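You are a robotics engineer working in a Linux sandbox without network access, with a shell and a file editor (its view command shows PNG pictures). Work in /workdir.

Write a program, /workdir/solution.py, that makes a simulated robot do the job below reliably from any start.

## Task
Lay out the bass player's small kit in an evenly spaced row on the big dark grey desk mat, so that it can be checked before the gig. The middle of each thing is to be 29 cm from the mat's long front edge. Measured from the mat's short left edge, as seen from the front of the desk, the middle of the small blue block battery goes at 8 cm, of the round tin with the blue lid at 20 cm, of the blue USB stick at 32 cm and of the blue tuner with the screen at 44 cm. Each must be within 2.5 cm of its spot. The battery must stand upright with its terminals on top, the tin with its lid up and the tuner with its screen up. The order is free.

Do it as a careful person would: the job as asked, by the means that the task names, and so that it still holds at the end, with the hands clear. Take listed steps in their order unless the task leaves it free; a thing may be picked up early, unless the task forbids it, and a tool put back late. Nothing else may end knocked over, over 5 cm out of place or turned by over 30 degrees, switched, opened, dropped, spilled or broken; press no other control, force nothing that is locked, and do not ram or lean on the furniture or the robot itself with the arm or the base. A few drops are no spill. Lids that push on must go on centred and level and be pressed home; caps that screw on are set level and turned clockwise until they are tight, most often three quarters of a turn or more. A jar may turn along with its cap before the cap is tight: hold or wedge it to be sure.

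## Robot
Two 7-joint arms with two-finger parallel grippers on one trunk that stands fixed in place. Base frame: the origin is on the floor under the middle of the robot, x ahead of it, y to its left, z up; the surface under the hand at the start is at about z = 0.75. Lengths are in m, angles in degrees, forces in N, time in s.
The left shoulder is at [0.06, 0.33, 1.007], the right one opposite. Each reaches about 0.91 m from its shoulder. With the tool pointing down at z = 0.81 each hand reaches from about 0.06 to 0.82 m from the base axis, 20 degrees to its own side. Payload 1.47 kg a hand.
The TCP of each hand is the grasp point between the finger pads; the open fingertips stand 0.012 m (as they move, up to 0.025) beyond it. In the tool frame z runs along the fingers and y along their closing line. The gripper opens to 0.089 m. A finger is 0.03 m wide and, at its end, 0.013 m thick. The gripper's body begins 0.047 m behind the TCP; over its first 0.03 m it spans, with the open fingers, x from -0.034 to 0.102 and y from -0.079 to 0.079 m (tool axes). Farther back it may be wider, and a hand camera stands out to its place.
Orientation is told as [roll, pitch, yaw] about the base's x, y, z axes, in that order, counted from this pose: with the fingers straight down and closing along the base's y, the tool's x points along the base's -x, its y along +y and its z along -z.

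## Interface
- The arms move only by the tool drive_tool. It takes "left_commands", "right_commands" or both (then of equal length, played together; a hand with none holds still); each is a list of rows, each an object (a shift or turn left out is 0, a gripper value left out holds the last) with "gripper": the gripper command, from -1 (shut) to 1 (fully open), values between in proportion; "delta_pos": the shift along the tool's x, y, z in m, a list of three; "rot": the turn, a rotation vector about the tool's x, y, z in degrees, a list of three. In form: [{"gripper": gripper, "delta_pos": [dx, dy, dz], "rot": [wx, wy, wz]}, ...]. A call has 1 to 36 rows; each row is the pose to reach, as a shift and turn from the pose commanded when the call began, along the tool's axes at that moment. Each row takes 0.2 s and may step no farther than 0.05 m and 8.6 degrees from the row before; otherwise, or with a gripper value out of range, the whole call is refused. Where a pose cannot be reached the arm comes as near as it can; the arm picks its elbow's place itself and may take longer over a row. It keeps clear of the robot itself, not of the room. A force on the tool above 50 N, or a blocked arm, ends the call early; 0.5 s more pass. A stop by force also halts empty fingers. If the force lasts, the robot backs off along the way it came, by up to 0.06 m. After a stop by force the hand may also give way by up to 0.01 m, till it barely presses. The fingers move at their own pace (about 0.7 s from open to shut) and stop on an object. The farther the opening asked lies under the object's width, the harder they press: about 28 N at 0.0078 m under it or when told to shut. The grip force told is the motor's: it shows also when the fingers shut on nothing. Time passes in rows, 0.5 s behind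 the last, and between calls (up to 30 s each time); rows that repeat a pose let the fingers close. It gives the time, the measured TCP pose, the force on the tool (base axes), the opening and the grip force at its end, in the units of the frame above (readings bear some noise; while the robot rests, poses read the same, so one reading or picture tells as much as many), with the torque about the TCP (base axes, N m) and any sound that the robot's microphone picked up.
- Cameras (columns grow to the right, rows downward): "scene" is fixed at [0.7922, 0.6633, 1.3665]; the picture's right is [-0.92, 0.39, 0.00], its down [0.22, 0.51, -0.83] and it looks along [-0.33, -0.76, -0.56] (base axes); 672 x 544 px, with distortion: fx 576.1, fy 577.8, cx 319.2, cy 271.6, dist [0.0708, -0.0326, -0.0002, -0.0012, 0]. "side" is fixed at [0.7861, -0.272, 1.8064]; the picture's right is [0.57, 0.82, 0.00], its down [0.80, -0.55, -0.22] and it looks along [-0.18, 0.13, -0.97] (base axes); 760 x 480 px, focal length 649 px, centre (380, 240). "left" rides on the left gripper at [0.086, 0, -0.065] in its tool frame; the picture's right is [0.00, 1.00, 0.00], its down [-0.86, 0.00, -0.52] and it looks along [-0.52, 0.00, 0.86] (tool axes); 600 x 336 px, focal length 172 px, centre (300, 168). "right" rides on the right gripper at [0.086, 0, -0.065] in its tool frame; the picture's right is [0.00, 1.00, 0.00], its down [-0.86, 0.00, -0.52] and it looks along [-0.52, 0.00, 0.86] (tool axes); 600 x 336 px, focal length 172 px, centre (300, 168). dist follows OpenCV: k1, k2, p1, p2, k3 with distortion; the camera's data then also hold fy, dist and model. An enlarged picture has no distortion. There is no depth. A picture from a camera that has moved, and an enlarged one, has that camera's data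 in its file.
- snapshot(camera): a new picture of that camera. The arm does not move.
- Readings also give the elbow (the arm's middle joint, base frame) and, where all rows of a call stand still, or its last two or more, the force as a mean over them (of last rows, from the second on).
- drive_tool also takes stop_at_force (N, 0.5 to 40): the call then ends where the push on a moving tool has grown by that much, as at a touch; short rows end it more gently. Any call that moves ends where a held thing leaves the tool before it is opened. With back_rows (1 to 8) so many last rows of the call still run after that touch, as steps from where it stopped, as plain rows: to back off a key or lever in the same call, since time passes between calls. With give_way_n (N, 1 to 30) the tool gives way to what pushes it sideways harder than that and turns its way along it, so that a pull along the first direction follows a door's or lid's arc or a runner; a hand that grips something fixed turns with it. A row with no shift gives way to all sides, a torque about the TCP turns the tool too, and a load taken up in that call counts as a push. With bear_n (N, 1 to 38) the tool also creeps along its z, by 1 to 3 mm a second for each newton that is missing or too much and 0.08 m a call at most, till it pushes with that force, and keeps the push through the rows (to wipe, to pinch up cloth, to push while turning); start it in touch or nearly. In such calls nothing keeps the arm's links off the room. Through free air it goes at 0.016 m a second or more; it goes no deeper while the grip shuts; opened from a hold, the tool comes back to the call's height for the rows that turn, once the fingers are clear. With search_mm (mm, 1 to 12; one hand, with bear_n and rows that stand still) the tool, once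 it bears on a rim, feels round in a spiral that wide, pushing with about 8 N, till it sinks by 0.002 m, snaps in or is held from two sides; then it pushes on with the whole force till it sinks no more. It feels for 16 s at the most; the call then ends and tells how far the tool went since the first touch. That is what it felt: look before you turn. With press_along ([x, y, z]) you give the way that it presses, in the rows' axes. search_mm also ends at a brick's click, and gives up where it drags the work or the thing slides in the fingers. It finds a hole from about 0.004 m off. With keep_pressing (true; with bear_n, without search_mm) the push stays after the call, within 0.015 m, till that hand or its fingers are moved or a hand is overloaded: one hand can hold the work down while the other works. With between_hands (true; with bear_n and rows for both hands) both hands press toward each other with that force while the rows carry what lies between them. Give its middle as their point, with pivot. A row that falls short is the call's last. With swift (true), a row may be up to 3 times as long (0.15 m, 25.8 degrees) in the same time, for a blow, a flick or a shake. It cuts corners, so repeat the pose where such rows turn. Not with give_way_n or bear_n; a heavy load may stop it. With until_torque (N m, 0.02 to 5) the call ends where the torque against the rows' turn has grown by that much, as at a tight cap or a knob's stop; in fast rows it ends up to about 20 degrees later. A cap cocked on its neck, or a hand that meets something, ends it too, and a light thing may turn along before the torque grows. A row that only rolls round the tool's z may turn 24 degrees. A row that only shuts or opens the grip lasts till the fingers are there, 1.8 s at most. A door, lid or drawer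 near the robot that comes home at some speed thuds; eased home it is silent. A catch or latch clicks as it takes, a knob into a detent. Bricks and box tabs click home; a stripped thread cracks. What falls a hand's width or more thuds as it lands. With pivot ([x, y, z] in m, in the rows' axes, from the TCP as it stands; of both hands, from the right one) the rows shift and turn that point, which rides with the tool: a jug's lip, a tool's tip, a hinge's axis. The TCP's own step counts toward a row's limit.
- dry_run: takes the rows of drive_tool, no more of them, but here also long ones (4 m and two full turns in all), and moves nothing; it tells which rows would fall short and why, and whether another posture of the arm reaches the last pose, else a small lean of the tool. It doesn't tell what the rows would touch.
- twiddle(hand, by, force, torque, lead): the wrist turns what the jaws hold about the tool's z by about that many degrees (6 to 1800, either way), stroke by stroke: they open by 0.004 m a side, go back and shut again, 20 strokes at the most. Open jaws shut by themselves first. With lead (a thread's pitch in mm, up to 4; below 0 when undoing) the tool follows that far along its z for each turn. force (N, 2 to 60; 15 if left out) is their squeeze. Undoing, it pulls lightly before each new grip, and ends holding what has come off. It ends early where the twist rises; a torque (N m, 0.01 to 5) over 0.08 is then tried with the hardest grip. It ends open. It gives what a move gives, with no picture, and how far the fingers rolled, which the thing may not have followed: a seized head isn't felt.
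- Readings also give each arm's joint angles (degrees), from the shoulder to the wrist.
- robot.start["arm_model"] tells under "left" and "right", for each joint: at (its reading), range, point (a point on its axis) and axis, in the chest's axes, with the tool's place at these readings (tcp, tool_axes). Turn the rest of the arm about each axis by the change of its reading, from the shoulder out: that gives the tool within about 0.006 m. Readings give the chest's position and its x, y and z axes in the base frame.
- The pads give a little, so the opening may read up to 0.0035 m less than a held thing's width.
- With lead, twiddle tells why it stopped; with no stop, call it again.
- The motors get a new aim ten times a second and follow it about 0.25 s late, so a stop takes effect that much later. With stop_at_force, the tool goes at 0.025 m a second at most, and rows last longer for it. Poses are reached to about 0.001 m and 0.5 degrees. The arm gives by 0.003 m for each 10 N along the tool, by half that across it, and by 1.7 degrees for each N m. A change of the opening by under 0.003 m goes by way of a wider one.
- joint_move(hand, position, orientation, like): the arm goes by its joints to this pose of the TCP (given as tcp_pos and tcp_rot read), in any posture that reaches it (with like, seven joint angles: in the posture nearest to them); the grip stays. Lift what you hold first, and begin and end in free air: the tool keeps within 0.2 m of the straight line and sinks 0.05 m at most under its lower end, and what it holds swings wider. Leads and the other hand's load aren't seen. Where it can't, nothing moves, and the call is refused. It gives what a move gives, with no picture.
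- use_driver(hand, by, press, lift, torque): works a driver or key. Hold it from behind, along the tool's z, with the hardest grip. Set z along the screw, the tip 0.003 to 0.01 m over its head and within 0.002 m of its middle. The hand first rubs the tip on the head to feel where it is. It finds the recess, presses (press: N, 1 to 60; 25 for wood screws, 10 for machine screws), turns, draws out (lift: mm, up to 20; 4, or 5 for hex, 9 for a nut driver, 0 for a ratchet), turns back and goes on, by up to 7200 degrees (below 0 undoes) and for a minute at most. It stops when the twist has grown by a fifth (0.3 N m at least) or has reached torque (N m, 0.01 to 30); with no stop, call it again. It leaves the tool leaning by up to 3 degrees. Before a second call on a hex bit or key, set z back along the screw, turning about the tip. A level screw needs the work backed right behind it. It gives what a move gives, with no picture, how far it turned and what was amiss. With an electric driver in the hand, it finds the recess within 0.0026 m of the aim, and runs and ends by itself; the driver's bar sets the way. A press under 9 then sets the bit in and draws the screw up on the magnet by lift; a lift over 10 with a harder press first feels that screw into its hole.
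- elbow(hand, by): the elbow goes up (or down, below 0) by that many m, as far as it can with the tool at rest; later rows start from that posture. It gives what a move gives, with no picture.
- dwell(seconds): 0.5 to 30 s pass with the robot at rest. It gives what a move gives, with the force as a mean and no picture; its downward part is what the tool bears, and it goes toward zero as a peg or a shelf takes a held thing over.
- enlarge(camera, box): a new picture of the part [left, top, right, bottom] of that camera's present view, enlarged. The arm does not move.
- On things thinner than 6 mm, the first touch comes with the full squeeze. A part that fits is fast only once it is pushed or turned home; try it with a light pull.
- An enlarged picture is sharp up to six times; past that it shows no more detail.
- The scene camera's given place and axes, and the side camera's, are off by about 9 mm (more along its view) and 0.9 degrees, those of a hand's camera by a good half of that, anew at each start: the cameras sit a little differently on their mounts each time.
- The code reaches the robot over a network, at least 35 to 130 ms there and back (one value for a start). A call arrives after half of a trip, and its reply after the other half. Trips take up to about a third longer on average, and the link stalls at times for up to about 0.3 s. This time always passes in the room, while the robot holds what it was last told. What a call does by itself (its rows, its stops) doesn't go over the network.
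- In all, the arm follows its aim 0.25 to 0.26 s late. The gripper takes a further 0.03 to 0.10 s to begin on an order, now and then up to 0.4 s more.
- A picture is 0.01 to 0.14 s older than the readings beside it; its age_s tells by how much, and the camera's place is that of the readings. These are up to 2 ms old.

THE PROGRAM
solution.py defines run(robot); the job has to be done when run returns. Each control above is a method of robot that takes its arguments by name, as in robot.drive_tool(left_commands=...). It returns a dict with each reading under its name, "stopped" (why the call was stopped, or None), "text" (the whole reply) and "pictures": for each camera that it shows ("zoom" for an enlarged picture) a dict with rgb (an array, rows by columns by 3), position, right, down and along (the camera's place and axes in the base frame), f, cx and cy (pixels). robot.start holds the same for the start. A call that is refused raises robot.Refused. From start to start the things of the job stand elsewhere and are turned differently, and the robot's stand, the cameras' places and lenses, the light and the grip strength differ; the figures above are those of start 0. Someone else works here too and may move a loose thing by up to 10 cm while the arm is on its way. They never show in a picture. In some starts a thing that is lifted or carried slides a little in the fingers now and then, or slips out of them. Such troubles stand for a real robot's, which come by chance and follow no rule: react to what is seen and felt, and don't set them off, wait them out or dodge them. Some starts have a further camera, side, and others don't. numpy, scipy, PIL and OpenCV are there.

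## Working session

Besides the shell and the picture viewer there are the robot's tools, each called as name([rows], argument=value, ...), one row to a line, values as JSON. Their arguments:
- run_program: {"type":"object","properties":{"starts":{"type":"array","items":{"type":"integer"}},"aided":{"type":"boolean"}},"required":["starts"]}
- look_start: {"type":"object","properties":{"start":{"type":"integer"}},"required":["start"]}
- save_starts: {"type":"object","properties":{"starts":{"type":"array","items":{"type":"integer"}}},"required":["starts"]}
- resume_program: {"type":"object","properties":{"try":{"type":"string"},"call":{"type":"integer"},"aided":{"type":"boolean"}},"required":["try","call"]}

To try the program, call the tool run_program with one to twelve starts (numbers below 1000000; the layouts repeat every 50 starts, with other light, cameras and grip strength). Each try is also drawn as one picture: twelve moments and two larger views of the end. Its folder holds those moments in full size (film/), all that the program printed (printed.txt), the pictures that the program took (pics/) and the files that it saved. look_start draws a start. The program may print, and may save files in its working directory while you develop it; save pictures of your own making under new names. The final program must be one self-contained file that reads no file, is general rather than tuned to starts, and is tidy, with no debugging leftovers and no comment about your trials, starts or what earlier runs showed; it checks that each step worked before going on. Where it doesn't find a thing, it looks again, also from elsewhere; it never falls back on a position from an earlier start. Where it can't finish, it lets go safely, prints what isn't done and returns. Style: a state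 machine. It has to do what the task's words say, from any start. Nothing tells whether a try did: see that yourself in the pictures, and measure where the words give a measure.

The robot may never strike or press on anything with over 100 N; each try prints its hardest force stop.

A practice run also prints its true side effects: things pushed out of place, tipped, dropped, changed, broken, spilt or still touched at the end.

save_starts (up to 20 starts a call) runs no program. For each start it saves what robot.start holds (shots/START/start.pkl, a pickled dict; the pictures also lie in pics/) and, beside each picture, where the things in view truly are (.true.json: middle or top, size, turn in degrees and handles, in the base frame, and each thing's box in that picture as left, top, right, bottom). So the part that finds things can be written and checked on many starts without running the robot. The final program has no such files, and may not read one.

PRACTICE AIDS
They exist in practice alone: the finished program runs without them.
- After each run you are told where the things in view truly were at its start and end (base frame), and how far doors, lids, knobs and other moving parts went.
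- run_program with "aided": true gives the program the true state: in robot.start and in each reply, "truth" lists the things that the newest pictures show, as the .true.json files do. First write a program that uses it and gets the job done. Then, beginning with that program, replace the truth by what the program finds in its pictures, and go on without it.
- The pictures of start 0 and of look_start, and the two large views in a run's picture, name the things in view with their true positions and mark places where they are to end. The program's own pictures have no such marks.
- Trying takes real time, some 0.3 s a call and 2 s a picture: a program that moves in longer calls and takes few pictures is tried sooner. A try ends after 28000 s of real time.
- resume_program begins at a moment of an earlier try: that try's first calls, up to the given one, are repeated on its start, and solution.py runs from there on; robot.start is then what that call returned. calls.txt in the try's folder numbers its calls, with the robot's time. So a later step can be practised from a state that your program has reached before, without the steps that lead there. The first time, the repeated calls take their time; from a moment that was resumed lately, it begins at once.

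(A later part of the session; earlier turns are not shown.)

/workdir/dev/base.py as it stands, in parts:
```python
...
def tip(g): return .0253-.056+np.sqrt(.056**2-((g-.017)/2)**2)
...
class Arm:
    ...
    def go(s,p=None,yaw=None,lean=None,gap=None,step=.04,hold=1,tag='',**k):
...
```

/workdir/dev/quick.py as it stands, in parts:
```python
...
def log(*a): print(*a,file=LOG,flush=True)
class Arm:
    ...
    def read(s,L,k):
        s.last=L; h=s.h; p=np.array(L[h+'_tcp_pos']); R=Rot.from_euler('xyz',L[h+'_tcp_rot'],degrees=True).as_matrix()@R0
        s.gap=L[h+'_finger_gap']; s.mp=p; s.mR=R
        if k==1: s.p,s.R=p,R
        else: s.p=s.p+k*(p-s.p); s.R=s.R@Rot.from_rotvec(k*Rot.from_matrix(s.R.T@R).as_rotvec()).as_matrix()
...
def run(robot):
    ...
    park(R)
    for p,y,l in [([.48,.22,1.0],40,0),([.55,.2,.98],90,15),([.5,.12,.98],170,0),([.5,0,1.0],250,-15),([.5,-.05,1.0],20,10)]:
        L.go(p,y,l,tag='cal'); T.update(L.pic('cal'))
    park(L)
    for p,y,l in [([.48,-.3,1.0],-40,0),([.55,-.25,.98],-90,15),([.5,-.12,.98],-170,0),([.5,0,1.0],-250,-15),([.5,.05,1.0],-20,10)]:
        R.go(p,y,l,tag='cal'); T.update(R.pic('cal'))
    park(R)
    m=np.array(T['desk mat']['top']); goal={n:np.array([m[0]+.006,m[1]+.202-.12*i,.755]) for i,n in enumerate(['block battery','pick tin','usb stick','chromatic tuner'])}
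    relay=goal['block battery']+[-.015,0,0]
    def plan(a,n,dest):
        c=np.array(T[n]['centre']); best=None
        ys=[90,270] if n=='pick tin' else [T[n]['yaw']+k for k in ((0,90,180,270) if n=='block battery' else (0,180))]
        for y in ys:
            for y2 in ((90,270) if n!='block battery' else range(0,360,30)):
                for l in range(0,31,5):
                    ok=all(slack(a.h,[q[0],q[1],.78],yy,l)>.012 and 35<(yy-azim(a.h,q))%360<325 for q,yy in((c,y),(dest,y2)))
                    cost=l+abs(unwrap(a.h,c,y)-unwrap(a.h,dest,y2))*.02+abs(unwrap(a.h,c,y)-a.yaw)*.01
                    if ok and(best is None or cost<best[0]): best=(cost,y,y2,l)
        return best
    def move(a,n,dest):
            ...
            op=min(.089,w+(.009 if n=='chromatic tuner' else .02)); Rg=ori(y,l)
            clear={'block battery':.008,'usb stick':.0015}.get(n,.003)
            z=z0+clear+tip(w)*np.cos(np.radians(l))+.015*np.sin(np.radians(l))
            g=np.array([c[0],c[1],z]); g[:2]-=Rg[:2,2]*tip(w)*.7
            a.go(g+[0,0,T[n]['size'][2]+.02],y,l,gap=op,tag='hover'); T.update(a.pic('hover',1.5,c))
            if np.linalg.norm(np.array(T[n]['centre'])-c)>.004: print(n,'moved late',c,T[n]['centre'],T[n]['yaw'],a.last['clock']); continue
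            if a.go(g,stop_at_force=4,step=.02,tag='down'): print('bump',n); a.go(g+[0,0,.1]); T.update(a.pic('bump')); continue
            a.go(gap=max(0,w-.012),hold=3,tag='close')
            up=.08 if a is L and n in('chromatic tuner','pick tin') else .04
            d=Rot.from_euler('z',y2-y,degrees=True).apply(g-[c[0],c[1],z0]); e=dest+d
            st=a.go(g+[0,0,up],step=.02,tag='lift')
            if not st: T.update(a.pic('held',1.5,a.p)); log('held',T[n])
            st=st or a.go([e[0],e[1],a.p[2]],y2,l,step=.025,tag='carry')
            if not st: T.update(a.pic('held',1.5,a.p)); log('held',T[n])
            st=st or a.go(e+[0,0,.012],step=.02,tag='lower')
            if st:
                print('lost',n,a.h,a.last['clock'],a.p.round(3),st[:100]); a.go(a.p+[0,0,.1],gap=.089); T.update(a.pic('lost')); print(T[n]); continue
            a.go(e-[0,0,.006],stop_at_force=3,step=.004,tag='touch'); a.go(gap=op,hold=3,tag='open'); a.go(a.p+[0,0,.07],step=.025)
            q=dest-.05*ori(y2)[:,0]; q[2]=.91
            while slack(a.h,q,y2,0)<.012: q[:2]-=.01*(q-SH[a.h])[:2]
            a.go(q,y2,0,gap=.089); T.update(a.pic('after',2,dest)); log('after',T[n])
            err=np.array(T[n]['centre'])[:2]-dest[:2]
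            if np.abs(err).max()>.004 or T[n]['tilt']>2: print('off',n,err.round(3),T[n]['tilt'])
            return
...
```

View /workdir/v/a.png

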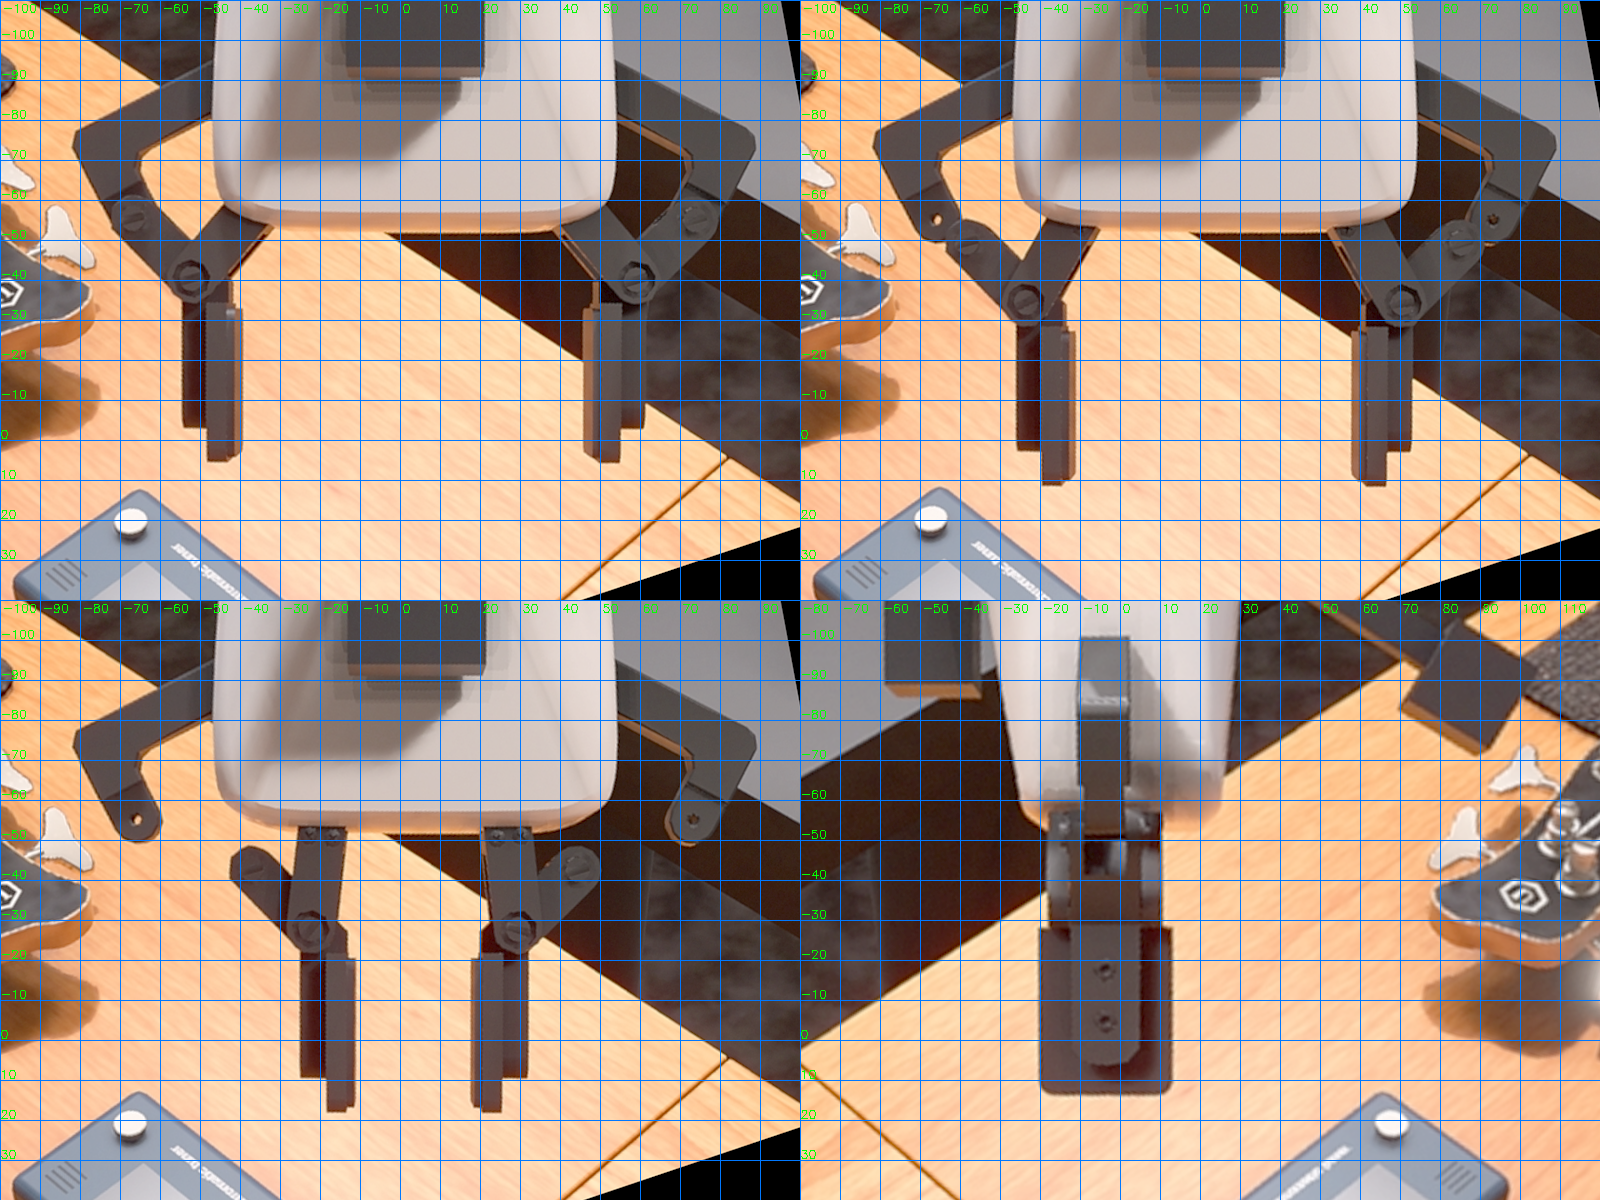

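```bash
cd /workdir; awk '$2>138 && $2<156' runs/004_start0/calls.txt; echo 'def run(robot): pass' > solution.py
```

```text
99 139.4 s drive_tool
100 139.5 s enlarge
101 140.9 s drive_tool
102 140.9 s enlarge
103 142.3 s drive_tool
104 143.5 s drive_tool
105 143.5 s enlarge
106 144.9 s drive_tool
107 144.9 s enlarge
108 147.2 s drive_tool
109 148.9 s drive_tool
110 150.3 s drive_tool
111 150.3 s enlarge
112 154.3 s drive_tool
113 154.3 s enlarge
114 155.5 s drive_tool
```

resume_program(try="004_start0", call=107)

```text
start 0: the program ran to its end; ended at 144 s after 0 calls; force stops 0; side effects: none; picture: runs/006_start0/film.png
truly, at the start (base frame, m): block battery middle [0.618, 0.188, 0.774], turned -127.0 degrees; desk mat top [0.61, -0.3, 0.755], turned -90.0 degrees; pick tin middle [0.6, 0.27, 0.76], turned -90.0 degrees; usb stick middle [0.63, 0.05, 0.754], turned -90.0 degrees; chromatic tuner middle [0.508, 0.268, 0.758], turned -90.0 degrees; a tuning key middle [0.419, 0.101, 0.773], turned to -0.0 degrees (shut 0.0, open 540.0); d tuning key middle [0.506, 0.112, 0.773], turned to 0.0 degrees (shut 0.0, open 540.0); tuner power button middle [0.494, 0.234, 0.77], slid to -0.0 (shut 0.0, open 0.002); e tuning key middle [0.408, 0.049, 0.773], turned to -0.0 degrees (shut 0.0, open 540.0); g tuning key middle [0.519, 0.057, 0.773], turned to 0.0 degrees (shut 0.0, open 540.0); g string middle [0.479, -0.439, 0.81], slid to 0.0 (shut 0.0, open 0.002); d string middle [0.465, -0.44, 0.81], slid to 0.0 (shut 0.0, open 0.002); a string middle [0.451, -0.441, 0.81], slid to -0.0 (shut 0.0, open 0.002); e string middle [0.436, -0.442, 0.81], slid to -0.0 (shut 0.0, open 0.002); space bar middle [0.719, -0.304, 0.782], slid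 to -0.0 (shut 0.0, open 0.004); ribbed desk mat middle [0.572, -0.421, 0.752], turned -91.0 degrees
truly, at the end (base frame, m): block battery middle [0.618, 0.188, 0.774], turned -127.0 degrees; desk mat top [0.61, -0.3, 0.755], turned -90.0 degrees; pick tin middle [0.6, 0.27, 0.76], turned -90.0 degrees; usb stick middle [0.616, -0.336, 0.759], turned -90.0 degrees; chromatic tuner middle [0.544, -0.087, 0.763], turned -87.0 degrees; tuner power button middle [0.532, -0.122, 0.775], slid to -0.0 (shut 0.0, open 0.002); g tuning key middle [0.519, 0.057, 0.773], turned to 0.0 degrees (shut 0.0, open 540.0); e tuning key middle [0.408, 0.049, 0.773], turned to -0.0 degrees (shut 0.0, open 540.0); control key middle [0.719, -0.185, 0.782], slid to -0.0 (shut 0.0, open 0.004); d tuning key middle [0.506, 0.112, 0.773], turned to 0.0 degrees (shut 0.0, open 540.0); system key middle [0.719, -0.209, 0.782], slid to -0.0 (shut 0.0, open 0.004); shift key middle [0.738, -0.194, 0.782], slid to -0.0 (shut 0.0, open 0.004); high c piano key middle [0.748, 0.007, 0.777], slid to -0.0 (shut 0.0, open 0.006); treble b piano key middle [0.742, 0.024, 0.777], slid to -0.0 (shut 0.0, open 0.006); alt key middle [0.719, -0.232, 0.782], slid to -0.0 (shut 0.0, open 0.004); a tuning key middle [0.419, 0.101, 0.773], turned to -0.0 degrees (shut 0.0, open 540.0)
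truly, parts that move: a tuning key turns from 0 (shut) to 540 (open) degrees: -0 at the start, -0 to -0 on the way, -0 at the end; d tuning key turns from 0 (shut) to 540 (open) degrees: 0 at the start, 0 to 0 on the way, 0 at the end; tuner power button slides from 0 (shut) to 2 (open) mm: -0 at the start, -0 to -0 on the way, -0 at the end; e tuning key turns from 0 (shut) to 540 (open) degrees: -0 at the start, -0 to -0 on the way, -0 at the end; g tuning key turns from 0 (shut) to 540 (open) degrees: 0 at the start, 0 to 0 on the way, 0 at the end; g string slides from 0 (shut) to 2 (open) mm: 0 at the start, 0 to 0 on the way, 0 at the end; d string slides from 0 (shut) to 2 (open) mm: 0 at the start, 0 to 0 on the way, 0 at the end; a string slides from 0 (shut) to 2 (open) mm: -0 at the start, -0 to -0 on the way, -0 at the end
```

resume_program(try="004_start0", call=109)

```text
start 0: the program ran to its end; ended at 148 s after 0 calls; force stops 0; side effects: string g was pressed out of turn; tuner is still touched; string g is still touched; picture: runs/007_start0/film.png
truly, at the start (base frame, m): block battery middle [0.618, 0.188, 0.774], turned -127.0 degrees; desk mat top [0.61, -0.3, 0.755], turned -90.0 degrees; pick tin middle [0.6, 0.27, 0.76], turned -90.0 degrees; usb stick middle [0.63, 0.05, 0.754], turned -90.0 degrees; chromatic tuner middle [0.508, 0.268, 0.758], turned -90.0 degrees; a tuning key middle [0.419, 0.101, 0.773], turned to -0.0 degrees (shut 0.0, open 540.0); d tuning key middle [0.506, 0.112, 0.773], turned to 0.0 degrees (shut 0.0, open 540.0); tuner power button middle [0.494, 0.234, 0.77], slid to -0.0 (shut 0.0, open 0.002); e tuning key middle [0.408, 0.049, 0.773], turned to -0.0 degrees (shut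 0.0, open 540.0); g tuning key middle [0.519, 0.057, 0.773], turned to 0.0 degrees (shut 0.0, open 540.0); g string middle [0.479, -0.439, 0.81], slid to 0.0 (shut 0.0, open 0.002); d string middle [0.465, -0.44, 0.81], slid to 0.0 (shut 0.0, open 0.002); a string middle [0.451, -0.441, 0.81], slid to -0.0 (shut 0.0, open 0.002); e string middle [0.436, -0.442, 0.81], slid to -0.0 (shut 0.0, open 0.002); space bar middle [0.719, -0.304, 0.782], slid to -0.0 (shut 0.0, open 0.004); ribbed desk mat middle [0.572, -0.421, 0.752], turned -91.0 degrees
truly, at the end (base frame, m): block battery middle [0.618, 0.188, 0.774], turned -127.0 degrees; desk mat top [0.61, -0.3, 0.755], turned -90.0 degrees; pick tin middle [0.6, 0.27, 0.76], turned -90.0 degrees; usb stick middle [0.616, -0.336, 0.759], turned -90.0 degrees; chromatic tuner middle [0.548, -0.086, 0.763], turned -87.0 degrees; tuner power button middle [0.536, -0.121, 0.775], slid to -0.0 (shut 0.0, open 0.002); g tuning key middle [0.519, 0.057, 0.773], turned to -0.0 degrees (shut 0.0, open 540.0); e tuning key middle [0.408, 0.049, 0.773], turned to 0.0 degrees (shut 0.0, open 540.0); control key middle [0.719, -0.185, 0.782], slid to -0.0 (shut 0.0, open 0.004); d tuning key middle [0.506, 0.112, 0.773], turned to -0.0 degrees (shut 0.0, open 540.0); system key middle [0.719, -0.209, 0.782], slid to -0.0 (shut 0.0, open 0.004); shift key middle [0.738, -0.194, 0.782], slid to -0.0 (shut 0.0, open 0.004); high c piano key middle [0.748, 0.007, 0.777], slid to -0.0 (shut 0.0, open 0.006); treble b piano key middle [0.742, 0.024, 0.777], slid to -0.0 (shut 0.0, open 0.006); alt key middle [0.719, -0.232, 0.782], slid to -0.0 (shut 0.0, open 0.004); a tuning key middle [0.419, 0.101, 0.773], turned to 0.0 degrees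 (shut 0.0, open 540.0)
truly, parts that move: a tuning key turns from 0 (shut) to 540 (open) degrees: -0 at the start, -0 to -0 on the way, 0 at the end; d tuning key turns from 0 (shut) to 540 (open) degrees: 0 at the start, 0 to 0 on the way, -0 at the end; tuner power button slides from 0 (shut) to 2 (open) mm: -0 at the start, -0 to -0 on the way, -0 at the end; e tuning key turns from 0 (shut) to 540 (open) degrees: -0 at the start, -0 to -0 on the way, 0 at the end; g tuning key turns from 0 (shut) to 540 (open) degrees: 0 at the start, 0 to 0 on the way, -0 at the end; g string slides from 0 (shut) to 2 (open) mm: 0 at the start, 0 to 0 on the way, 0 at the end; d string slides from 0 (shut) to 2 (open) mm: 0 at the start, 0 to 0 on the way, 0 at the end; a string slides from 0 (shut) to 2 (open) mm: -0 at the start, -0 to -0 on the way, -0 at the end
```

```bash
cd /workdir; cat dev/base.py - > solution.py <<'E'
def run(robot):
    L=Arm(robot,'left'); R=Arm(robot,'right'); R.go([.36,-.5,1.03],-90)
    def probe(x,y,yaw,g,z0,z1):
        L.go([x,y,.87],yaw,gap=g,hold=3); L.go([x,y,z0])
        st=L.go([x,y,z1],stop_at_force=1.5,step=.002)
        print(x,y,yaw,g,'touch' if st else 'free',L.mp,'tipz %.4f'%(L.mp[2]-tip(g)),L.last['left_contact_force']); L.go([x,y,.87])
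    probe(.455,-.09,90,.01,.86,.81)
    probe(.483,-.09,90,.004,.86,.81)
    for x in [.57,.56,.55,.54,.53]: probe(x,-.09,90,.064,.83,.776)
    for x in [.56,.55,.54,.53,.52]: probe(x,-.09,90,.03,.83,.781)
    probe(.46,.08,90,.01,.86,.78)
    probe(.52,.057,90,.01,.86,.78)
E
```

```text
(no output)
```

run_program(starts=[0], aided=true)

```text
start 0: the program ran to its end; ended at 131 s after 57 calls; force stops 0; side effects: string e was pressed out of turn; string d was pressed out of turn; string g was pressed out of turn; picture: runs/008_start0/film.png
truly, at the start (base frame, m): block battery middle [0.618, 0.188, 0.774], turned -127.0 degrees; desk mat top [0.61, -0.3, 0.755], turned -90.0 degrees; pick tin middle [0.6, 0.27, 0.76], turned -90.0 degrees; usb stick middle [0.63, 0.05, 0.754], turned -90.0 degrees; chromatic tuner middle [0.508, 0.268, 0.758], turned -90.0 degrees; a tuning key middle [0.419, 0.101, 0.773], turned to -0.0 degrees (shut 0.0, open 540.0); d tuning key middle [0.506, 0.112, 0.773], turned to 0.0 degrees (shut 0.0, open 540.0); tuner power button middle [0.494, 0.234, 0.77], slid to -0.0 (shut 0.0, open 0.002); e tuning key middle [0.408, 0.049, 0.773], turned to -0.0 degrees (shut 0.0, open 540.0); g tuning key middle [0.519, 0.057, 0.773], turned to 0.0 degrees (shut 0.0, open 540.0); g string middle [0.479, -0.439, 0.81], slid to 0.0 (shut 0.0, open 0.002); d string middle [0.465, -0.44, 0.81], slid to 0.0 (shut 0.0, open 0.002); a string middle [0.451, -0.441, 0.81], slid to -0.0 (shut 0.0, open 0.002); e string middle [0.436, -0.442, 0.81], slid to -0.0 (shut 0.0, open 0.002); space bar middle [0.719, -0.304, 0.782], slid to -0.0 (shut 0.0, open 0.004); ribbed desk mat middle [0.572, -0.421, 0.752], turned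 -91.0 degrees
truly, at the end (base frame, m): block battery middle [0.618, 0.188, 0.774], turned -127.0 degrees; desk mat top [0.61, -0.3, 0.755], turned -90.0 degrees; pick tin middle [0.6, 0.27, 0.76], turned -90.0 degrees; usb stick middle [0.63, 0.05, 0.754], turned -90.0 degrees; chromatic tuner middle [0.508, 0.268, 0.758], turned -90.0 degrees; g tuning key middle [0.519, 0.057, 0.773], turned to 0.0 degrees (shut 0.0, open 540.0); d tuning key middle [0.506, 0.112, 0.773], turned to -0.0 degrees (shut 0.0, open 540.0); a tuning key middle [0.419, 0.101, 0.773], turned to -0.0 degrees (shut 0.0, open 540.0); e tuning key middle [0.408, 0.049, 0.773], turned to -0.0 degrees (shut 0.0, open 540.0); tuner power button middle [0.494, 0.234, 0.77], slid to -0.0 (shut 0.0, open 0.002); treble g piano key middle [0.742, 0.064, 0.777], slid to -0.0 (shut 0.0, open 0.006); treble a piano key middle [0.742, 0.044, 0.777], slid to -0.0 (shut 0.0, open 0.006); e string middle [0.436, -0.442, 0.81], slid to -0.0 (shut 0.0, open 0.002); treble f piano key middle [0.742, 0.084, 0.777], slid to -0.0 (shut 0.0, open 0.006); treble b piano key middle [0.742, 0.024, 0.777], slid to -0.0 (shut 0.0, open 0.006); treble e piano key middle [0.742, 0.099, 0.777], slid to -0.0 (shut 0.0, open 0.006)
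truly, parts that move: a tuning key turns from 0 (shut) to 540 (open) degrees: -0 at the start, -0 to -0 on the way, -0 at the end; d tuning key turns from 0 (shut) to 540 (open) degrees: 0 at the start, 0 to 0 on the way, -0 at the end; tuner power button slides from 0 (shut) to 2 (open) mm: -0 at the start, -0 to -0 on the way, -0 at the end; e tuning key turns from 0 (shut) to 540 (open) degrees: -0 at the start, -0 to -0 on the way, -0 at the end; g tuning key turns from 0 (shut) to 540 (open) degrees: 0 at the start, 0 to 0 on the way, 0 at the end; g string slides from 0 (shut) to 2 (open) mm: 0 at the start, 0 to 0.9 on the way, -0 at the end; d string slides from 0 (shut) to 2 (open) mm: 0 at the start, 0 to 0.4 on the way, -0 at the end; a string slides from 0 (shut) to 2 (open) mm: -0 at the start, -0 to -0 on the way, -0 at the end
0.455 -0.09 90 0.01 touch [ 0.4541 -0.0903  0.8346] tipz 0.8094 [0.2, 0.1, 1.3]
0.483 -0.09 90 0.004 touch [ 0.4833 -0.0903  0.8333] tipz 0.8084 [-0.3, 0.9, 0.7]
0.57 -0.09 90 0.064 free [ 0.5701 -0.0899  0.7761] tipz 0.7560 [-0.1, 0.5, 0.4]
0.56 -0.09 90 0.064 free [ 0.561  -0.0908  0.7753] tipz 0.7552 [0.1, -0.1, 0.1]
0.55 -0.09 90 0.064 free [ 0.5501 -0.089   0.776 ] tipz 0.7559 [0.3, -0.5, 0.8]
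0.54 -0.09 90 0.064 touch [ 0.5405 -0.0889  0.7784] tipz 0.7583 [-0.7, 0.2, 1.7]
0.53 -0.09 90 0.064 touch [ 0.5303 -0.0904  0.8042] tipz 0.7841 [-0.6, 0.2, 0.1]
0.56 -0.09 90 0.03 free [ 0.5605 -0.0906  0.7801] tipz 0.7552 [-0.3, -0.7, 0.0]
0.55 -0.09 90 0.03 free [ 0.5509 -0.09    0.7802] tipz 0.7553 [0.4, -0.6, 0.8]
0.54 -0.09 90 0.03 free [ 0.5402 -0.0896  0.7816] tipz 0.7567 [0.9, 0.0, 0.6]
0.53 -0.09 90 0.03 touch [ 0.5296 -0.0898  0.7906] tipz 0.7657 [0.2, -0.1, 0.3]
0.52 -0.09 90 0.03 touch [ 0.5224 -0.0888  0.7883] tipz 0.7634 [0.9, -0.3, 0.9]
0.46 0.08 90 0.01 touch [0.4597 0.0811 0.8369] tipz 0.8117 [0.8, 0.1, -0.2]
0.52 0.057 90 0.01 touch [0.5212 0.0573 0.8137] tipz 0.7885 [-0.1, 0.8, -0.4]
```

```bash
cd /workdir; python3 - <<'E'
s=open('dev/quick.py').read()
s=s.replace("for y2 in ((90,270) if n!='block battery' else range(0,360,30)):","for y2 in ((0,180) if n!='block battery' else range(0,360,30)):")
s=s.replace("ys=[90,270] if n=='pick tin'","ys=([90,270] if c[1]>.2 else [0,180]) if n=='pick tin'")
s=s.replace("up=.08 if a is L and n in('chromatic tuner','pick tin') else .04","up=.085 if c[1]>.1 and n in('chromatic tuner','pick tin') else .04")
s=s.replace("relay=goal['block battery']+[-.015,0,0]","relay=goal['block battery']+[-.005,0.01,0]")
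s=s.replace("log('held',T[n])","log('held',n,(a.mR.T@(np.array(T[n]['centre'])-a.mp)).round(3),round(T[n]['yaw']-a.yaw)%360,T[n]['tilt'])")
s=s.replace("a.last['clock'],a.p.round(3),st[:100])","a.last['clock'],a.p.round(3),st[:45])").replace("print(T[n]); continue","print(T[n]['centre'],T[n]['yaw'],T[n]['tilt']); continue")
open('solution.py','w').write(s); open('dev/quick.py','w').write(s)
E
```

```text
(no output)
```

run_program(starts=[1,6,10,13,7,22], aided=true)

```text
start 1: the program ran to its end; ended at 242 s after 165 calls; force stops 0; side effects: none; picture: runs/009_start1/film.png
truly, at the start (base frame, m): block battery middle [0.629, 0.201, 0.774], turned -169.0 degrees; desk mat top [0.61, -0.3, 0.755], turned -90.0 degrees; pick tin middle [0.6, 0.27, 0.76], turned -90.0 degrees; usb stick middle [0.63, 0.05, 0.754], turned -90.0 degrees; chromatic tuner middle [0.506, 0.285, 0.758], turned -90.0 degrees; g string middle [0.479, -0.439, 0.81], slid to 0.0 (shut 0.0, open 0.002); d string middle [0.465, -0.44, 0.81], slid to 0.0 (shut 0.0, open 0.002); a string middle [0.451, -0.441, 0.81], slid to -0.0 (shut 0.0, open 0.002); e string middle [0.436, -0.442, 0.81], slid to -0.0 (shut 0.0, open 0.002); a tuning key middle [0.419, 0.101, 0.773], turned to -0.0 degrees (shut 0.0, open 540.0); alt key middle [0.719, -0.233, 0.782], slid to -0.0 (shut 0.0, open 0.004); space bar middle [0.719, -0.304, 0.782], slid to -0.0 (shut 0.0, open 0.004); system key middle [0.719, -0.209, 0.782], slid to -0.0 (shut 0.0, open 0.004); ribbed desk mat middle [0.572, -0.422, 0.752], turned -91.0 degrees; d tuning key middle [0.506, 0.112, 0.773], turned to 0.0 degrees (shut 0.0, open 540.0); tuner power button middle [0.492, 0.251, 0.77], slid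 to -0.0 (shut 0.0, open 0.002)
truly, at the end (base frame, m): block battery middle [0.616, -0.099, 0.779], turned 180.0 degrees; desk mat top [0.61, -0.3, 0.755], turned -90.0 degrees; pick tin middle [0.617, -0.218, 0.765], turned -180.0 degrees; usb stick middle [0.615, -0.338, 0.759], turned 180.0 degrees; chromatic tuner middle [0.616, -0.458, 0.763], turned 180.0 degrees; e string middle [0.436, -0.442, 0.81], slid to -0.0 (shut 0.0, open 0.002); a string middle [0.451, -0.441, 0.81], slid to -0.0 (shut 0.0, open 0.002); d string middle [0.465, -0.44, 0.81], slid to 0.0 (shut 0.0, open 0.002); g string middle [0.479, -0.439, 0.81], slid to 0.0 (shut 0.0, open 0.002); bass guitar middle [0.458, -0.399, 0.783], turned -91.0 degrees; tuner power button middle [0.582, -0.444, 0.775], slid to -0.0 (shut 0.0, open 0.002); ribbed desk mat middle [0.572, -0.422, 0.752], turned -91.0 degrees; guitar pick middle [0.367, -0.796, 0.798], turned -160.0 degrees; pick middle [0.601, 0.635, 0.751], turned 112.0 degrees; neck pickup knob middle [0.558, -0.772, 0.805], turned to 300.0 degrees (shut 0.0, open 300.0); pick middle [0.635, 0.658, 0.751], turned 9.0 degrees
truly, parts that move: g string slides from 0 (shut) to 2 (open) mm: 0 at the start, 0 to 0 on the way, 0 at the end; d string slides from 0 (shut) to 2 (open) mm: 0 at the start, 0 to 0 on the way, 0 at the end; a string slides from 0 (shut) to 2 (open) mm: -0 at the start, -0 to -0 on the way, -0 at the end; e string slides from 0 (shut) to 2 (open) mm: -0 at the start, -0 to -0 on the way, -0 at the end; a tuning key turns from 0 (shut) to 540 (open) degrees: -0 at the start, -0 to -0 on the way, -0 at the end; alt key slides from 0 (shut) to 4 (open) mm: -0 at the start, -0 to -0 on the way, -0 at the end; space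 bar slides from 0 (shut) to 4 (open) mm: -0 at the start, -0 to -0 on the way, -0 at the end; system key slides from 0 (shut) to 4 (open) mm: -0 at the start, -0 to -0 on the way, -0 at the end

start 6: the program ran to its end; ended at 256 s after 171 calls; force stops 0; side effects: none; picture: runs/009_start6/film.png
truly, at the start (base frame, m): block battery middle [0.68, 0.15, 0.774], turned -90.0 degrees; desk mat top [0.66, -0.3, 0.755], turned -90.0 degrees; pick tin middle [0.65, 0.27, 0.76], turned -90.0 degrees; usb stick middle [0.68, 0.05, 0.754], turned -90.0 degrees; chromatic tuner middle [0.527, 0.27, 0.758], turned -90.0 degrees; e string middle [0.486, -0.442, 0.81], slid to -0.0 (shut 0.0, open 0.002); a string middle [0.501, -0.441, 0.81], slid to -0.0 (shut 0.0, open 0.002); d string middle [0.515, -0.44, 0.81], slid to 0.0 (shut 0.0, open 0.002); g string middle [0.529, -0.439, 0.81], slid to 0.0 (shut 0.0, open 0.002); e tuning key middle [0.458, 0.049, 0.773], turned to -0.0 degrees (shut 0.0, open 540.0); pick middle [0.651, 0.635, 0.751], turned 112.0 degrees; g tuning key middle [0.569, 0.057, 0.773], turned to 0.0 degrees (shut 0.0, open 540.0); pick middle [0.685, 0.658, 0.751], turned 9.0 degrees; slop bowl middle [0.67, 0.805, 0.779], turned -90.0 degrees; a tuning key middle [0.469, 0.101, 0.773], turned to -0.0 degrees (shut 0.0, open 540.0); ribbed desk mat middle [0.622, -0.422, 0.752], turned -91.0 degrees
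truly, at the end (base frame, m): block battery middle [0.67, -0.048, 0.779], turned -65.0 degrees; desk mat top [0.66, -0.3, 0.755], turned -90.0 degrees; pick tin middle [0.668, -0.218, 0.765], turned 0.0 degrees; usb stick middle [0.667, -0.338, 0.759], turned 0.0 degrees; chromatic tuner middle [0.665, -0.458, 0.763], turned 0.0 degrees; e string middle [0.486, -0.442, 0.81], slid to -0.0 (shut 0.0, open 0.002); a string middle [0.501, -0.441, 0.81], slid to -0.0 (shut 0.0, open 0.002); d string middle [0.515, -0.44, 0.81], slid to 0.0 (shut 0.0, open 0.002); g string middle [0.529, -0.439, 0.81], slid to 0.0 (shut 0.0, open 0.002); pick middle [0.651, 0.635, 0.751], turned 112.0 degrees; bass guitar middle [0.508, -0.399, 0.783], turned -91.0 degrees; pick middle [0.685, 0.658, 0.751], turned 9.0 degrees; guitar pick middle [0.417, -0.796, 0.798], turned -160.0 degrees; ribbed desk mat middle [0.622, -0.422, 0.752], turned -91.0 degrees; pick middle [0.746, 0.546, 0.75], turned 147.0 degrees; pick middle [0.759, 0.504, 0.75], turned -36.0 degrees
truly, parts that move: e string slides from 0 (shut) to 2 (open) mm: -0 at the start, -0 to -0 on the way, -0 at the end; a string slides from 0 (shut) to 2 (open) mm: -0 at the start, -0 to -0 on the way, -0 at the end; d string slides from 0 (shut) to 2 (open) mm: 0 at the start, 0 to 0 on the way, 0 at the end; g string slides from 0 (shut) to 2 (open) mm: 0 at the start, 0 to 0 on the way, 0 at the end; e tuning key turns from 0 (shut) to 540 (open) degrees: -0 at the start, -0 to -0 on the way, -0 at the end; g tuning key turns from 0 (shut) to 540 (open) degrees: 0 at the start, 0 to 0 on the way, 0 at the end; a tuning key turns from 0 (shut) to 540 (open) degrees: -0 at the start, -0 to -0 on the way, -0 at the end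; tuner power button slides from 0 (shut) to 2 (open) mm: -0 at the start, -0 to -0 on the way, -0 at the end
usb stick moved late [ 0.662 -0.087  0.759] [0.572, -0.043, 0.759] 1.0 91.8
off block battery [0.004 0.05 ] 0

start 10: the program ran to its end; ended at 257 s after 171 calls; force stops 0; side effects: none; picture: runs/009_start10/film.png
truly, at the start (base frame, m): block battery middle [0.743, 0.243, 0.774], turned 63.0 degrees; desk mat top [0.71, -0.25, 0.755], turned -90.0 degrees; pick tin middle [0.7, 0.32, 0.76], turned -90.0 degrees; usb stick middle [0.73, 0.1, 0.754], turned -90.0 degrees; chromatic tuner middle [0.539, 0.348, 0.758], turned -90.0 degrees; e string middle [0.536, -0.392, 0.81], slid to -0.0 (shut 0.0, open 0.002); a string middle [0.551, -0.391, 0.81], slid to -0.0 (shut 0.0, open 0.002); d string middle [0.565, -0.39, 0.81], slid to 0.0 (shut 0.0, open 0.002); g string middle [0.579, -0.389, 0.81], slid to 0.0 (shut 0.0, open 0.002); e tuning key middle [0.508, 0.099, 0.773], turned to -0.0 degrees (shut 0.0, open 540.0); a tuning key middle [0.519, 0.151, 0.773], turned to -0.0 degrees (shut 0.0, open 540.0); g tuning key middle [0.619, 0.107, 0.773], turned to 0.0 degrees (shut 0.0, open 540.0); ribbed desk mat middle [0.672, -0.372, 0.752], turned -91.0 degrees; d tuning key middle [0.606, 0.162, 0.773], turned to 0.0 degrees (shut 0.0, open 540.0); tuner power button middle [0.525, 0.314, 0.77], slid to -0.0 (shut 0.0, open 0.002)
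truly, at the end (base frame, m): block battery middle [0.716, -0.029, 0.779], turned 60.0 degrees; desk mat top [0.71, -0.25, 0.755], turned -90.0 degrees; pick tin middle [0.716, -0.168, 0.765], turned 0.0 degrees; usb stick middle [0.716, -0.288, 0.759], turned 0.0 degrees; chromatic tuner middle [0.715, -0.407, 0.763], turned 0.0 degrees; e string middle [0.536, -0.392, 0.81], slid to -0.0 (shut 0.0, open 0.002); a string middle [0.551, -0.391, 0.81], slid to -0.0 (shut 0.0, open 0.002); d string middle [0.565, -0.39, 0.81], slid to 0.0 (shut 0.0, open 0.002); g string middle [0.579, -0.389, 0.81], slid to 0.0 (shut 0.0, open 0.002); bass guitar middle [0.558, -0.349, 0.783], turned -91.0 degrees; guitar pick middle [0.467, -0.746, 0.798], turned -160.0 degrees; a tuning key middle [0.519, 0.151, 0.773], turned to -0.0 degrees (shut 0.0, open 540.0); pick middle [0.701, 0.685, 0.751], turned 112.0 degrees; d tuning key middle [0.606, 0.162, 0.773], turned to 0.0 degrees (shut 0.0, open 540.0); e tuning key middle [0.508, 0.099, 0.773], turned to -0.0 degrees (shut 0.0, open 540.0); neck pickup knob middle [0.658, -0.722, 0.805], turned to 300.0 degrees (shut 0.0, open 300.0)
truly, parts that move: e string slides from 0 (shut) to 2 (open) mm: -0 at the start, -0 to -0 on the way, -0 at the end; a string slides from 0 (shut) to 2 (open) mm: -0 at the start, -0 to -0 on the way, -0 at the end; d string slides from 0 (shut) to 2 (open) mm: 0 at the start, 0 to 0 on the way, 0 at the end; g string slides from 0 (shut) to 2 (open) mm: 0 at the start, 0 to 0 on the way, 0 at the end; e tuning key turns from 0 (shut) to 540 (open) degrees: -0 at the start, -0 to -0 on the way, -0 at the end; a tuning key turns from 0 (shut) to 540 (open) degrees: -0 at the start, -0 to -0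 on the way, -0 at the end; g tuning key turns from 0 (shut) to 540 (open) degrees: 0 at the start, 0 to 0 on the way, 0 at the end; d tuning key turns from 0 (shut) to 540 (open) degrees: 0 at the start, 0 to 0 on the way, 0 at the end
usb stick moved late [0.73  0.1   0.754] [0.728, 0.179, 0.754] -90.0 64.2
off block battery [0.    0.019] 0

start 13: the program ran to its end; ended at 284 s after 203 calls; force stops 0; side effects: none; picture: runs/009_start13/film.png
truly, at the start (base frame, m): block battery middle [0.68, 0.25, 0.774], turned -90.0 degrees; desk mat top [0.66, -0.2, 0.755], turned -90.0 degrees; pick tin middle [0.65, 0.37, 0.76], turned -90.0 degrees; usb stick middle [0.68, 0.15, 0.754], turned -90.0 degrees; chromatic tuner middle [0.545, 0.361, 0.758], turned -90.0 degrees; e string middle [0.486, -0.342, 0.81], slid to -0.0 (shut 0.0, open 0.002); a string middle [0.501, -0.341, 0.81], slid to -0.0 (shut 0.0, open 0.002); d string middle [0.515, -0.34, 0.81], slid to 0.0 (shut 0.0, open 0.002); g string middle [0.529, -0.339, 0.81], slid to 0.0 (shut 0.0, open 0.002); ribbed desk mat middle [0.622, -0.322, 0.752], turned -91.0 degrees; pick middle [0.651, 0.735, 0.751], turned 112.0 degrees; e tuning key middle [0.458, 0.149, 0.773], turned to -0.0 degrees (shut 0.0, open 540.0); space bar middle [0.769, -0.204, 0.782], slid to -0.0 (shut 0.0, open 0.004); alt key middle [0.769, -0.133, 0.782], slid to -0.0 (shut 0.0, open 0.004); system key middle [0.769, -0.109, 0.782], slid to -0.0 (shut 0.0, open 0.004); second alt key middle [0.769, -0.275, 0.782], slid to -0.0 (shut 0.0, open 0.004)
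truly, at the end (base frame, m): block battery middle [0.666, 0.009, 0.779], turned -90.0 degrees; desk mat top [0.66, -0.2, 0.755], turned -90.0 degrees; pick tin middle [0.667, -0.117, 0.765], turned 0.0 degrees; usb stick middle [0.668, -0.238, 0.759], turned 0.0 degrees; chromatic tuner middle [0.667, -0.358, 0.763], turned -1.0 degrees; e string middle [0.486, -0.342, 0.81], slid to -0.0 (shut 0.0, open 0.002); bass guitar middle [0.508, -0.299, 0.783], turned -91.0 degrees; a string middle [0.501, -0.341, 0.81], slid to -0.0 (shut 0.0, open 0.002); d string middle [0.515, -0.34, 0.81], slid to 0.0 (shut 0.0, open 0.002); guitar pick middle [0.417, -0.696, 0.798], turned -160.0 degrees; g string middle [0.529, -0.339, 0.81], slid to 0.0 (shut 0.0, open 0.002); neck pickup knob middle [0.608, -0.672, 0.805], turned to 300.0 degrees (shut 0.0, open 300.0); a tuning key middle [0.469, 0.201, 0.773], turned to -0.0 degrees (shut 0.0, open 540.0); guitar pick middle [0.615, -0.712, 0.798], turned 90.0 degrees; ribbed desk mat middle [0.622, -0.322, 0.752], turned -91.0 degrees; d tuning key middle [0.556, 0.212, 0.773], turned to 0.0 degrees (shut 0.0, open 540.0)
truly, parts that move: e string slides from 0 (shut) to 2 (open) mm: -0 at the start, -0 to -0 on the way, -0 at the end; a string slides from 0 (shut) to 2 (open) mm: -0 at the start, -0 to -0 on the way, -0 at the end; d string slides from 0 (shut) to 2 (open) mm: 0 at the start, 0 to 0 on the way, 0 at the end; g string slides from 0 (shut) to 2 (open) mm: 0 at the start, 0 to 0 on the way, 0 at the end; e tuning key turns from 0 (shut) to 540 (open) degrees: -0 at the start, -0 to -0 on the way, -0 at the end; space bar slides from 0 (shut) to 4 (open) mm: -0 at the start, -0 to -0 on the way, -0 at the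 end; alt key slides from 0 (shut) to 4 (open) mm: -0 at the start, -0 to -0 on the way, -0 at the end; system key slides from 0 (shut) to 4 (open) mm: -0 at the start, -0 to -0 on the way, -0 at the end
usb stick moved late [0.68  0.15  0.754] [0.619, 0.121, 0.754] -84.0 64.2
lost chromatic tuner left 129.4 [0.655 0.02  0.858] stopped in row 16 (left hand): the held thing
[0.628, 0.113, 0.761] -26.0 3
bump chromatic tuner
lost chromatic tuner right 174.5 [0.66  0.013 0.818] stopped in row 1 (right hand): the held thing
[0.66, 0.014, 0.763] 1.0 0
off block battery [0.    0.007] 0

start 7: the program ran to its end; ended at 243 s after 170 calls; force stops 0; side effects: none; picture: runs/009_start7/film.png
truly, at the start (base frame, m): block battery middle [0.622, 0.234, 0.774], turned -82.0 degrees; desk mat top [0.61, -0.25, 0.755], turned -90.0 degrees; pick tin middle [0.6, 0.32, 0.76], turned -90.0 degrees; usb stick middle [0.63, 0.1, 0.754], turned -90.0 degrees; chromatic tuner middle [0.463, 0.338, 0.758], turned -90.0 degrees; a tuning key middle [0.419, 0.151, 0.773], turned to -0.0 degrees (shut 0.0, open 540.0); d tuning key middle [0.506, 0.162, 0.773], turned to 0.0 degrees (shut 0.0, open 540.0); e tuning key middle [0.408, 0.099, 0.773], turned to -0.0 degrees (shut 0.0, open 540.0); g tuning key middle [0.519, 0.107, 0.773], turned to 0.0 degrees (shut 0.0, open 540.0); tuner power button middle [0.449, 0.304, 0.77], slid to -0.0 (shut 0.0, open 0.002); pick tin lid middle [0.6, 0.32, 0.769], turned -90.0 degrees; e string middle [0.436, -0.392, 0.81], slid to -0.0 (shut 0.0, open 0.002); a string middle [0.451, -0.391, 0.81], slid to -0.0 (shut 0.0, open 0.002); d string middle [0.465, -0.39, 0.81], slid to 0.0 (shut 0.0, open 0.002);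 g string middle [0.479, -0.389, 0.81], slid to 0.0 (shut 0.0, open 0.002); treble d piano key middle [0.742, 0.17, 0.777], slid to -0.0 (shut 0.0, open 0.006)
truly, at the end (base frame, m): block battery middle [0.618, -0.034, 0.779], turned -89.0 degrees; desk mat top [0.61, -0.25, 0.755], turned -90.0 degrees; pick tin middle [0.615, -0.167, 0.765], turned -1.0 degrees; usb stick middle [0.618, -0.288, 0.759], turned 0.0 degrees; chromatic tuner middle [0.617, -0.408, 0.763], turned 0.0 degrees; e string middle [0.436, -0.392, 0.81], slid to -0.0 (shut 0.0, open 0.002); a string middle [0.451, -0.391, 0.81], slid to -0.0 (shut 0.0, open 0.002); d string middle [0.465, -0.39, 0.81], slid to 0.0 (shut 0.0, open 0.002); g string middle [0.479, -0.389, 0.81], slid to 0.0 (shut 0.0, open 0.002); bass guitar middle [0.458, -0.349, 0.783], turned -91.0 degrees; guitar pick middle [0.367, -0.746, 0.798], turned -160.0 degrees; ribbed desk mat middle [0.572, -0.372, 0.752], turned -91.0 degrees; tuner power button middle [0.651, -0.422, 0.775], slid to -0.0 (shut 0.0, open 0.002); pick middle [0.601, 0.685, 0.751], turned 112.0 degrees; a tuning key middle [0.419, 0.151, 0.773], turned to -0.0 degrees (shut 0.0, open 540.0); pick middle [0.635, 0.708, 0.751], turned 9.0 degrees
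truly, parts that move: a tuning key turns from 0 (shut) to 540 (open) degrees: -0 at the start, -0 to -0 on the way, -0 at the end; d tuning key turns from 0 (shut) to 540 (open) degrees: 0 at the start, 0 to 0 on the way, 0 at the end; e tuning key turns from 0 (shut) to 540 (open) degrees: -0 at the start, -0 to -0 on the way, -0 at the end; g tuning key turns from 0 (shut) to 540 (open) degrees: 0 at the start, 0 to 0 on the way, 0 at the end; tuner power button slides from 0 (shut) to 2 (open) mm: -0 at the start, -0 to -0 on the way, -0 at the end; e string slides from 0 (shut) to 2 (open) mm: -0 at the start, -0 to -0 on the way, -0 at the end; a string slides from 0 (shut) to 2 (open) mm: -0 at the start, -0 to -0 on the way, -0 at the end; d string slides from 0 (shut) to 2 (open) mm: 0 at the start, 0 to 0 on the way, 0 at the end
chromatic tuner moved late [0.463 0.338 0.758] [0.41, 0.323, 0.758] -91.0 105.2
off pick tin [-0.002  0.005] 0
off block battery [0.002 0.014] 0

start 22: the program ran to its end; ended at 268 s after 179 calls; force stops 0; side effects: none; picture: runs/009_start22/film.png
truly, at the start (base frame, m): block battery middle [0.731, 0.201, 0.774], turned 109.0 degrees; desk mat top [0.71, -0.3, 0.755], turned -90.0 degrees; pick tin middle [0.7, 0.27, 0.76], turned -90.0 degrees; usb stick middle [0.73, 0.05, 0.754], turned -90.0 degrees; chromatic tuner middle [0.542, 0.303, 0.758], turned -90.0 degrees; e string middle [0.536, -0.442, 0.81], slid to -0.0 (shut 0.0, open 0.002); a string middle [0.551, -0.441, 0.81], slid to -0.0 (shut 0.0, open 0.002); d string middle [0.565, -0.44, 0.81], slid to 0.0 (shut 0.0, open 0.002); g string middle [0.579, -0.439, 0.81], slid to 0.0 (shut 0.0, open 0.002); ribbed desk mat middle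 [0.672, -0.422, 0.752], turned -91.0 degrees; space bar middle [0.819, -0.304, 0.782], slid to -0.0 (shut 0.0, open 0.004); alt key middle [0.819, -0.233, 0.782], slid to -0.0 (shut 0.0, open 0.004); system key middle [0.819, -0.209, 0.782], slid to -0.0 (shut 0.0, open 0.004); second alt key middle [0.819, -0.375, 0.782], slid to -0.0 (shut 0.0, open 0.004); control key middle [0.819, -0.185, 0.782], slid to -0.0 (shut 0.0, open 0.004); v key middle [0.838, -0.283, 0.782], slid to -0.0 (shut 0.0, open 0.004)
truly, at the end (base frame, m): block battery middle [0.717, -0.055, 0.779], turned 145.0 degrees; desk mat top [0.71, -0.3, 0.755], turned -90.0 degrees; pick tin middle [0.714, -0.218, 0.765], turned -9.0 degrees; usb stick middle [0.716, -0.338, 0.759], turned 0.0 degrees; chromatic tuner middle [0.717, -0.458, 0.763], turned 0.0 degrees; e string middle [0.536, -0.442, 0.81], slid to -0.0 (shut 0.0, open 0.002); a string middle [0.551, -0.441, 0.81], slid to -0.0 (shut 0.0, open 0.002); d string middle [0.565, -0.44, 0.81], slid to 0.0 (shut 0.0, open 0.002); g string middle [0.579, -0.439, 0.81], slid to 0.0 (shut 0.0, open 0.002); pick middle [0.701, 0.635, 0.751], turned 112.0 degrees; bass guitar middle [0.558, -0.399, 0.783], turned -91.0 degrees; pick middle [0.735, 0.658, 0.751], turned 9.0 degrees; pick middle [0.796, 0.546, 0.75], turned 147.0 degrees; guitar pick middle [0.467, -0.796, 0.798], turned -160.0 degrees; pick middle [0.809, 0.504, 0.75], turned -36.0 degrees; ribbed desk mat middle [0.672, -0.422, 0.752], turned -91.0 degrees
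truly, parts that move: e string slides from 0 (shut) to 2 (open) mm: -0 at the start, -0 to -0 on the way, -0 at the end; a string slides from 0 (shut) to 2 (open) mm: -0 at the start, -0 to -0 on the way, -0 at the end; d string slides from 0 (shut) to 2 (open) mm: 0 at the start, 0 to 0 on the way, 0 at the end; g string slides from 0 (shut) to 2 (open) mm: 0 at the start, 0 to 0 on the way, 0 at the end; space bar slides from 0 (shut) to 4 (open) mm: -0 at the start, -0 to -0 on the way, -0 at the end; alt key slides from 0 (shut) to 4 (open) mm: -0 at the start, -0 to -0 on the way, -0 at the end; system key slides from 0 (shut) to 4 (open) mm: -0 at the start, -0 to -0 on the way, -0 at the end; second alt key slides from 0 (shut) to 4 (open) mm: -0 at the start, -0 to -0 on the way, -0 at the end
usb stick moved late [0.73  0.05  0.754] [0.757, 0.142, 0.754] -92.0 66.9
off pick tin [-0.002  0.048] 0
bump block battery
off block battery [0.001 0.043] 0
```

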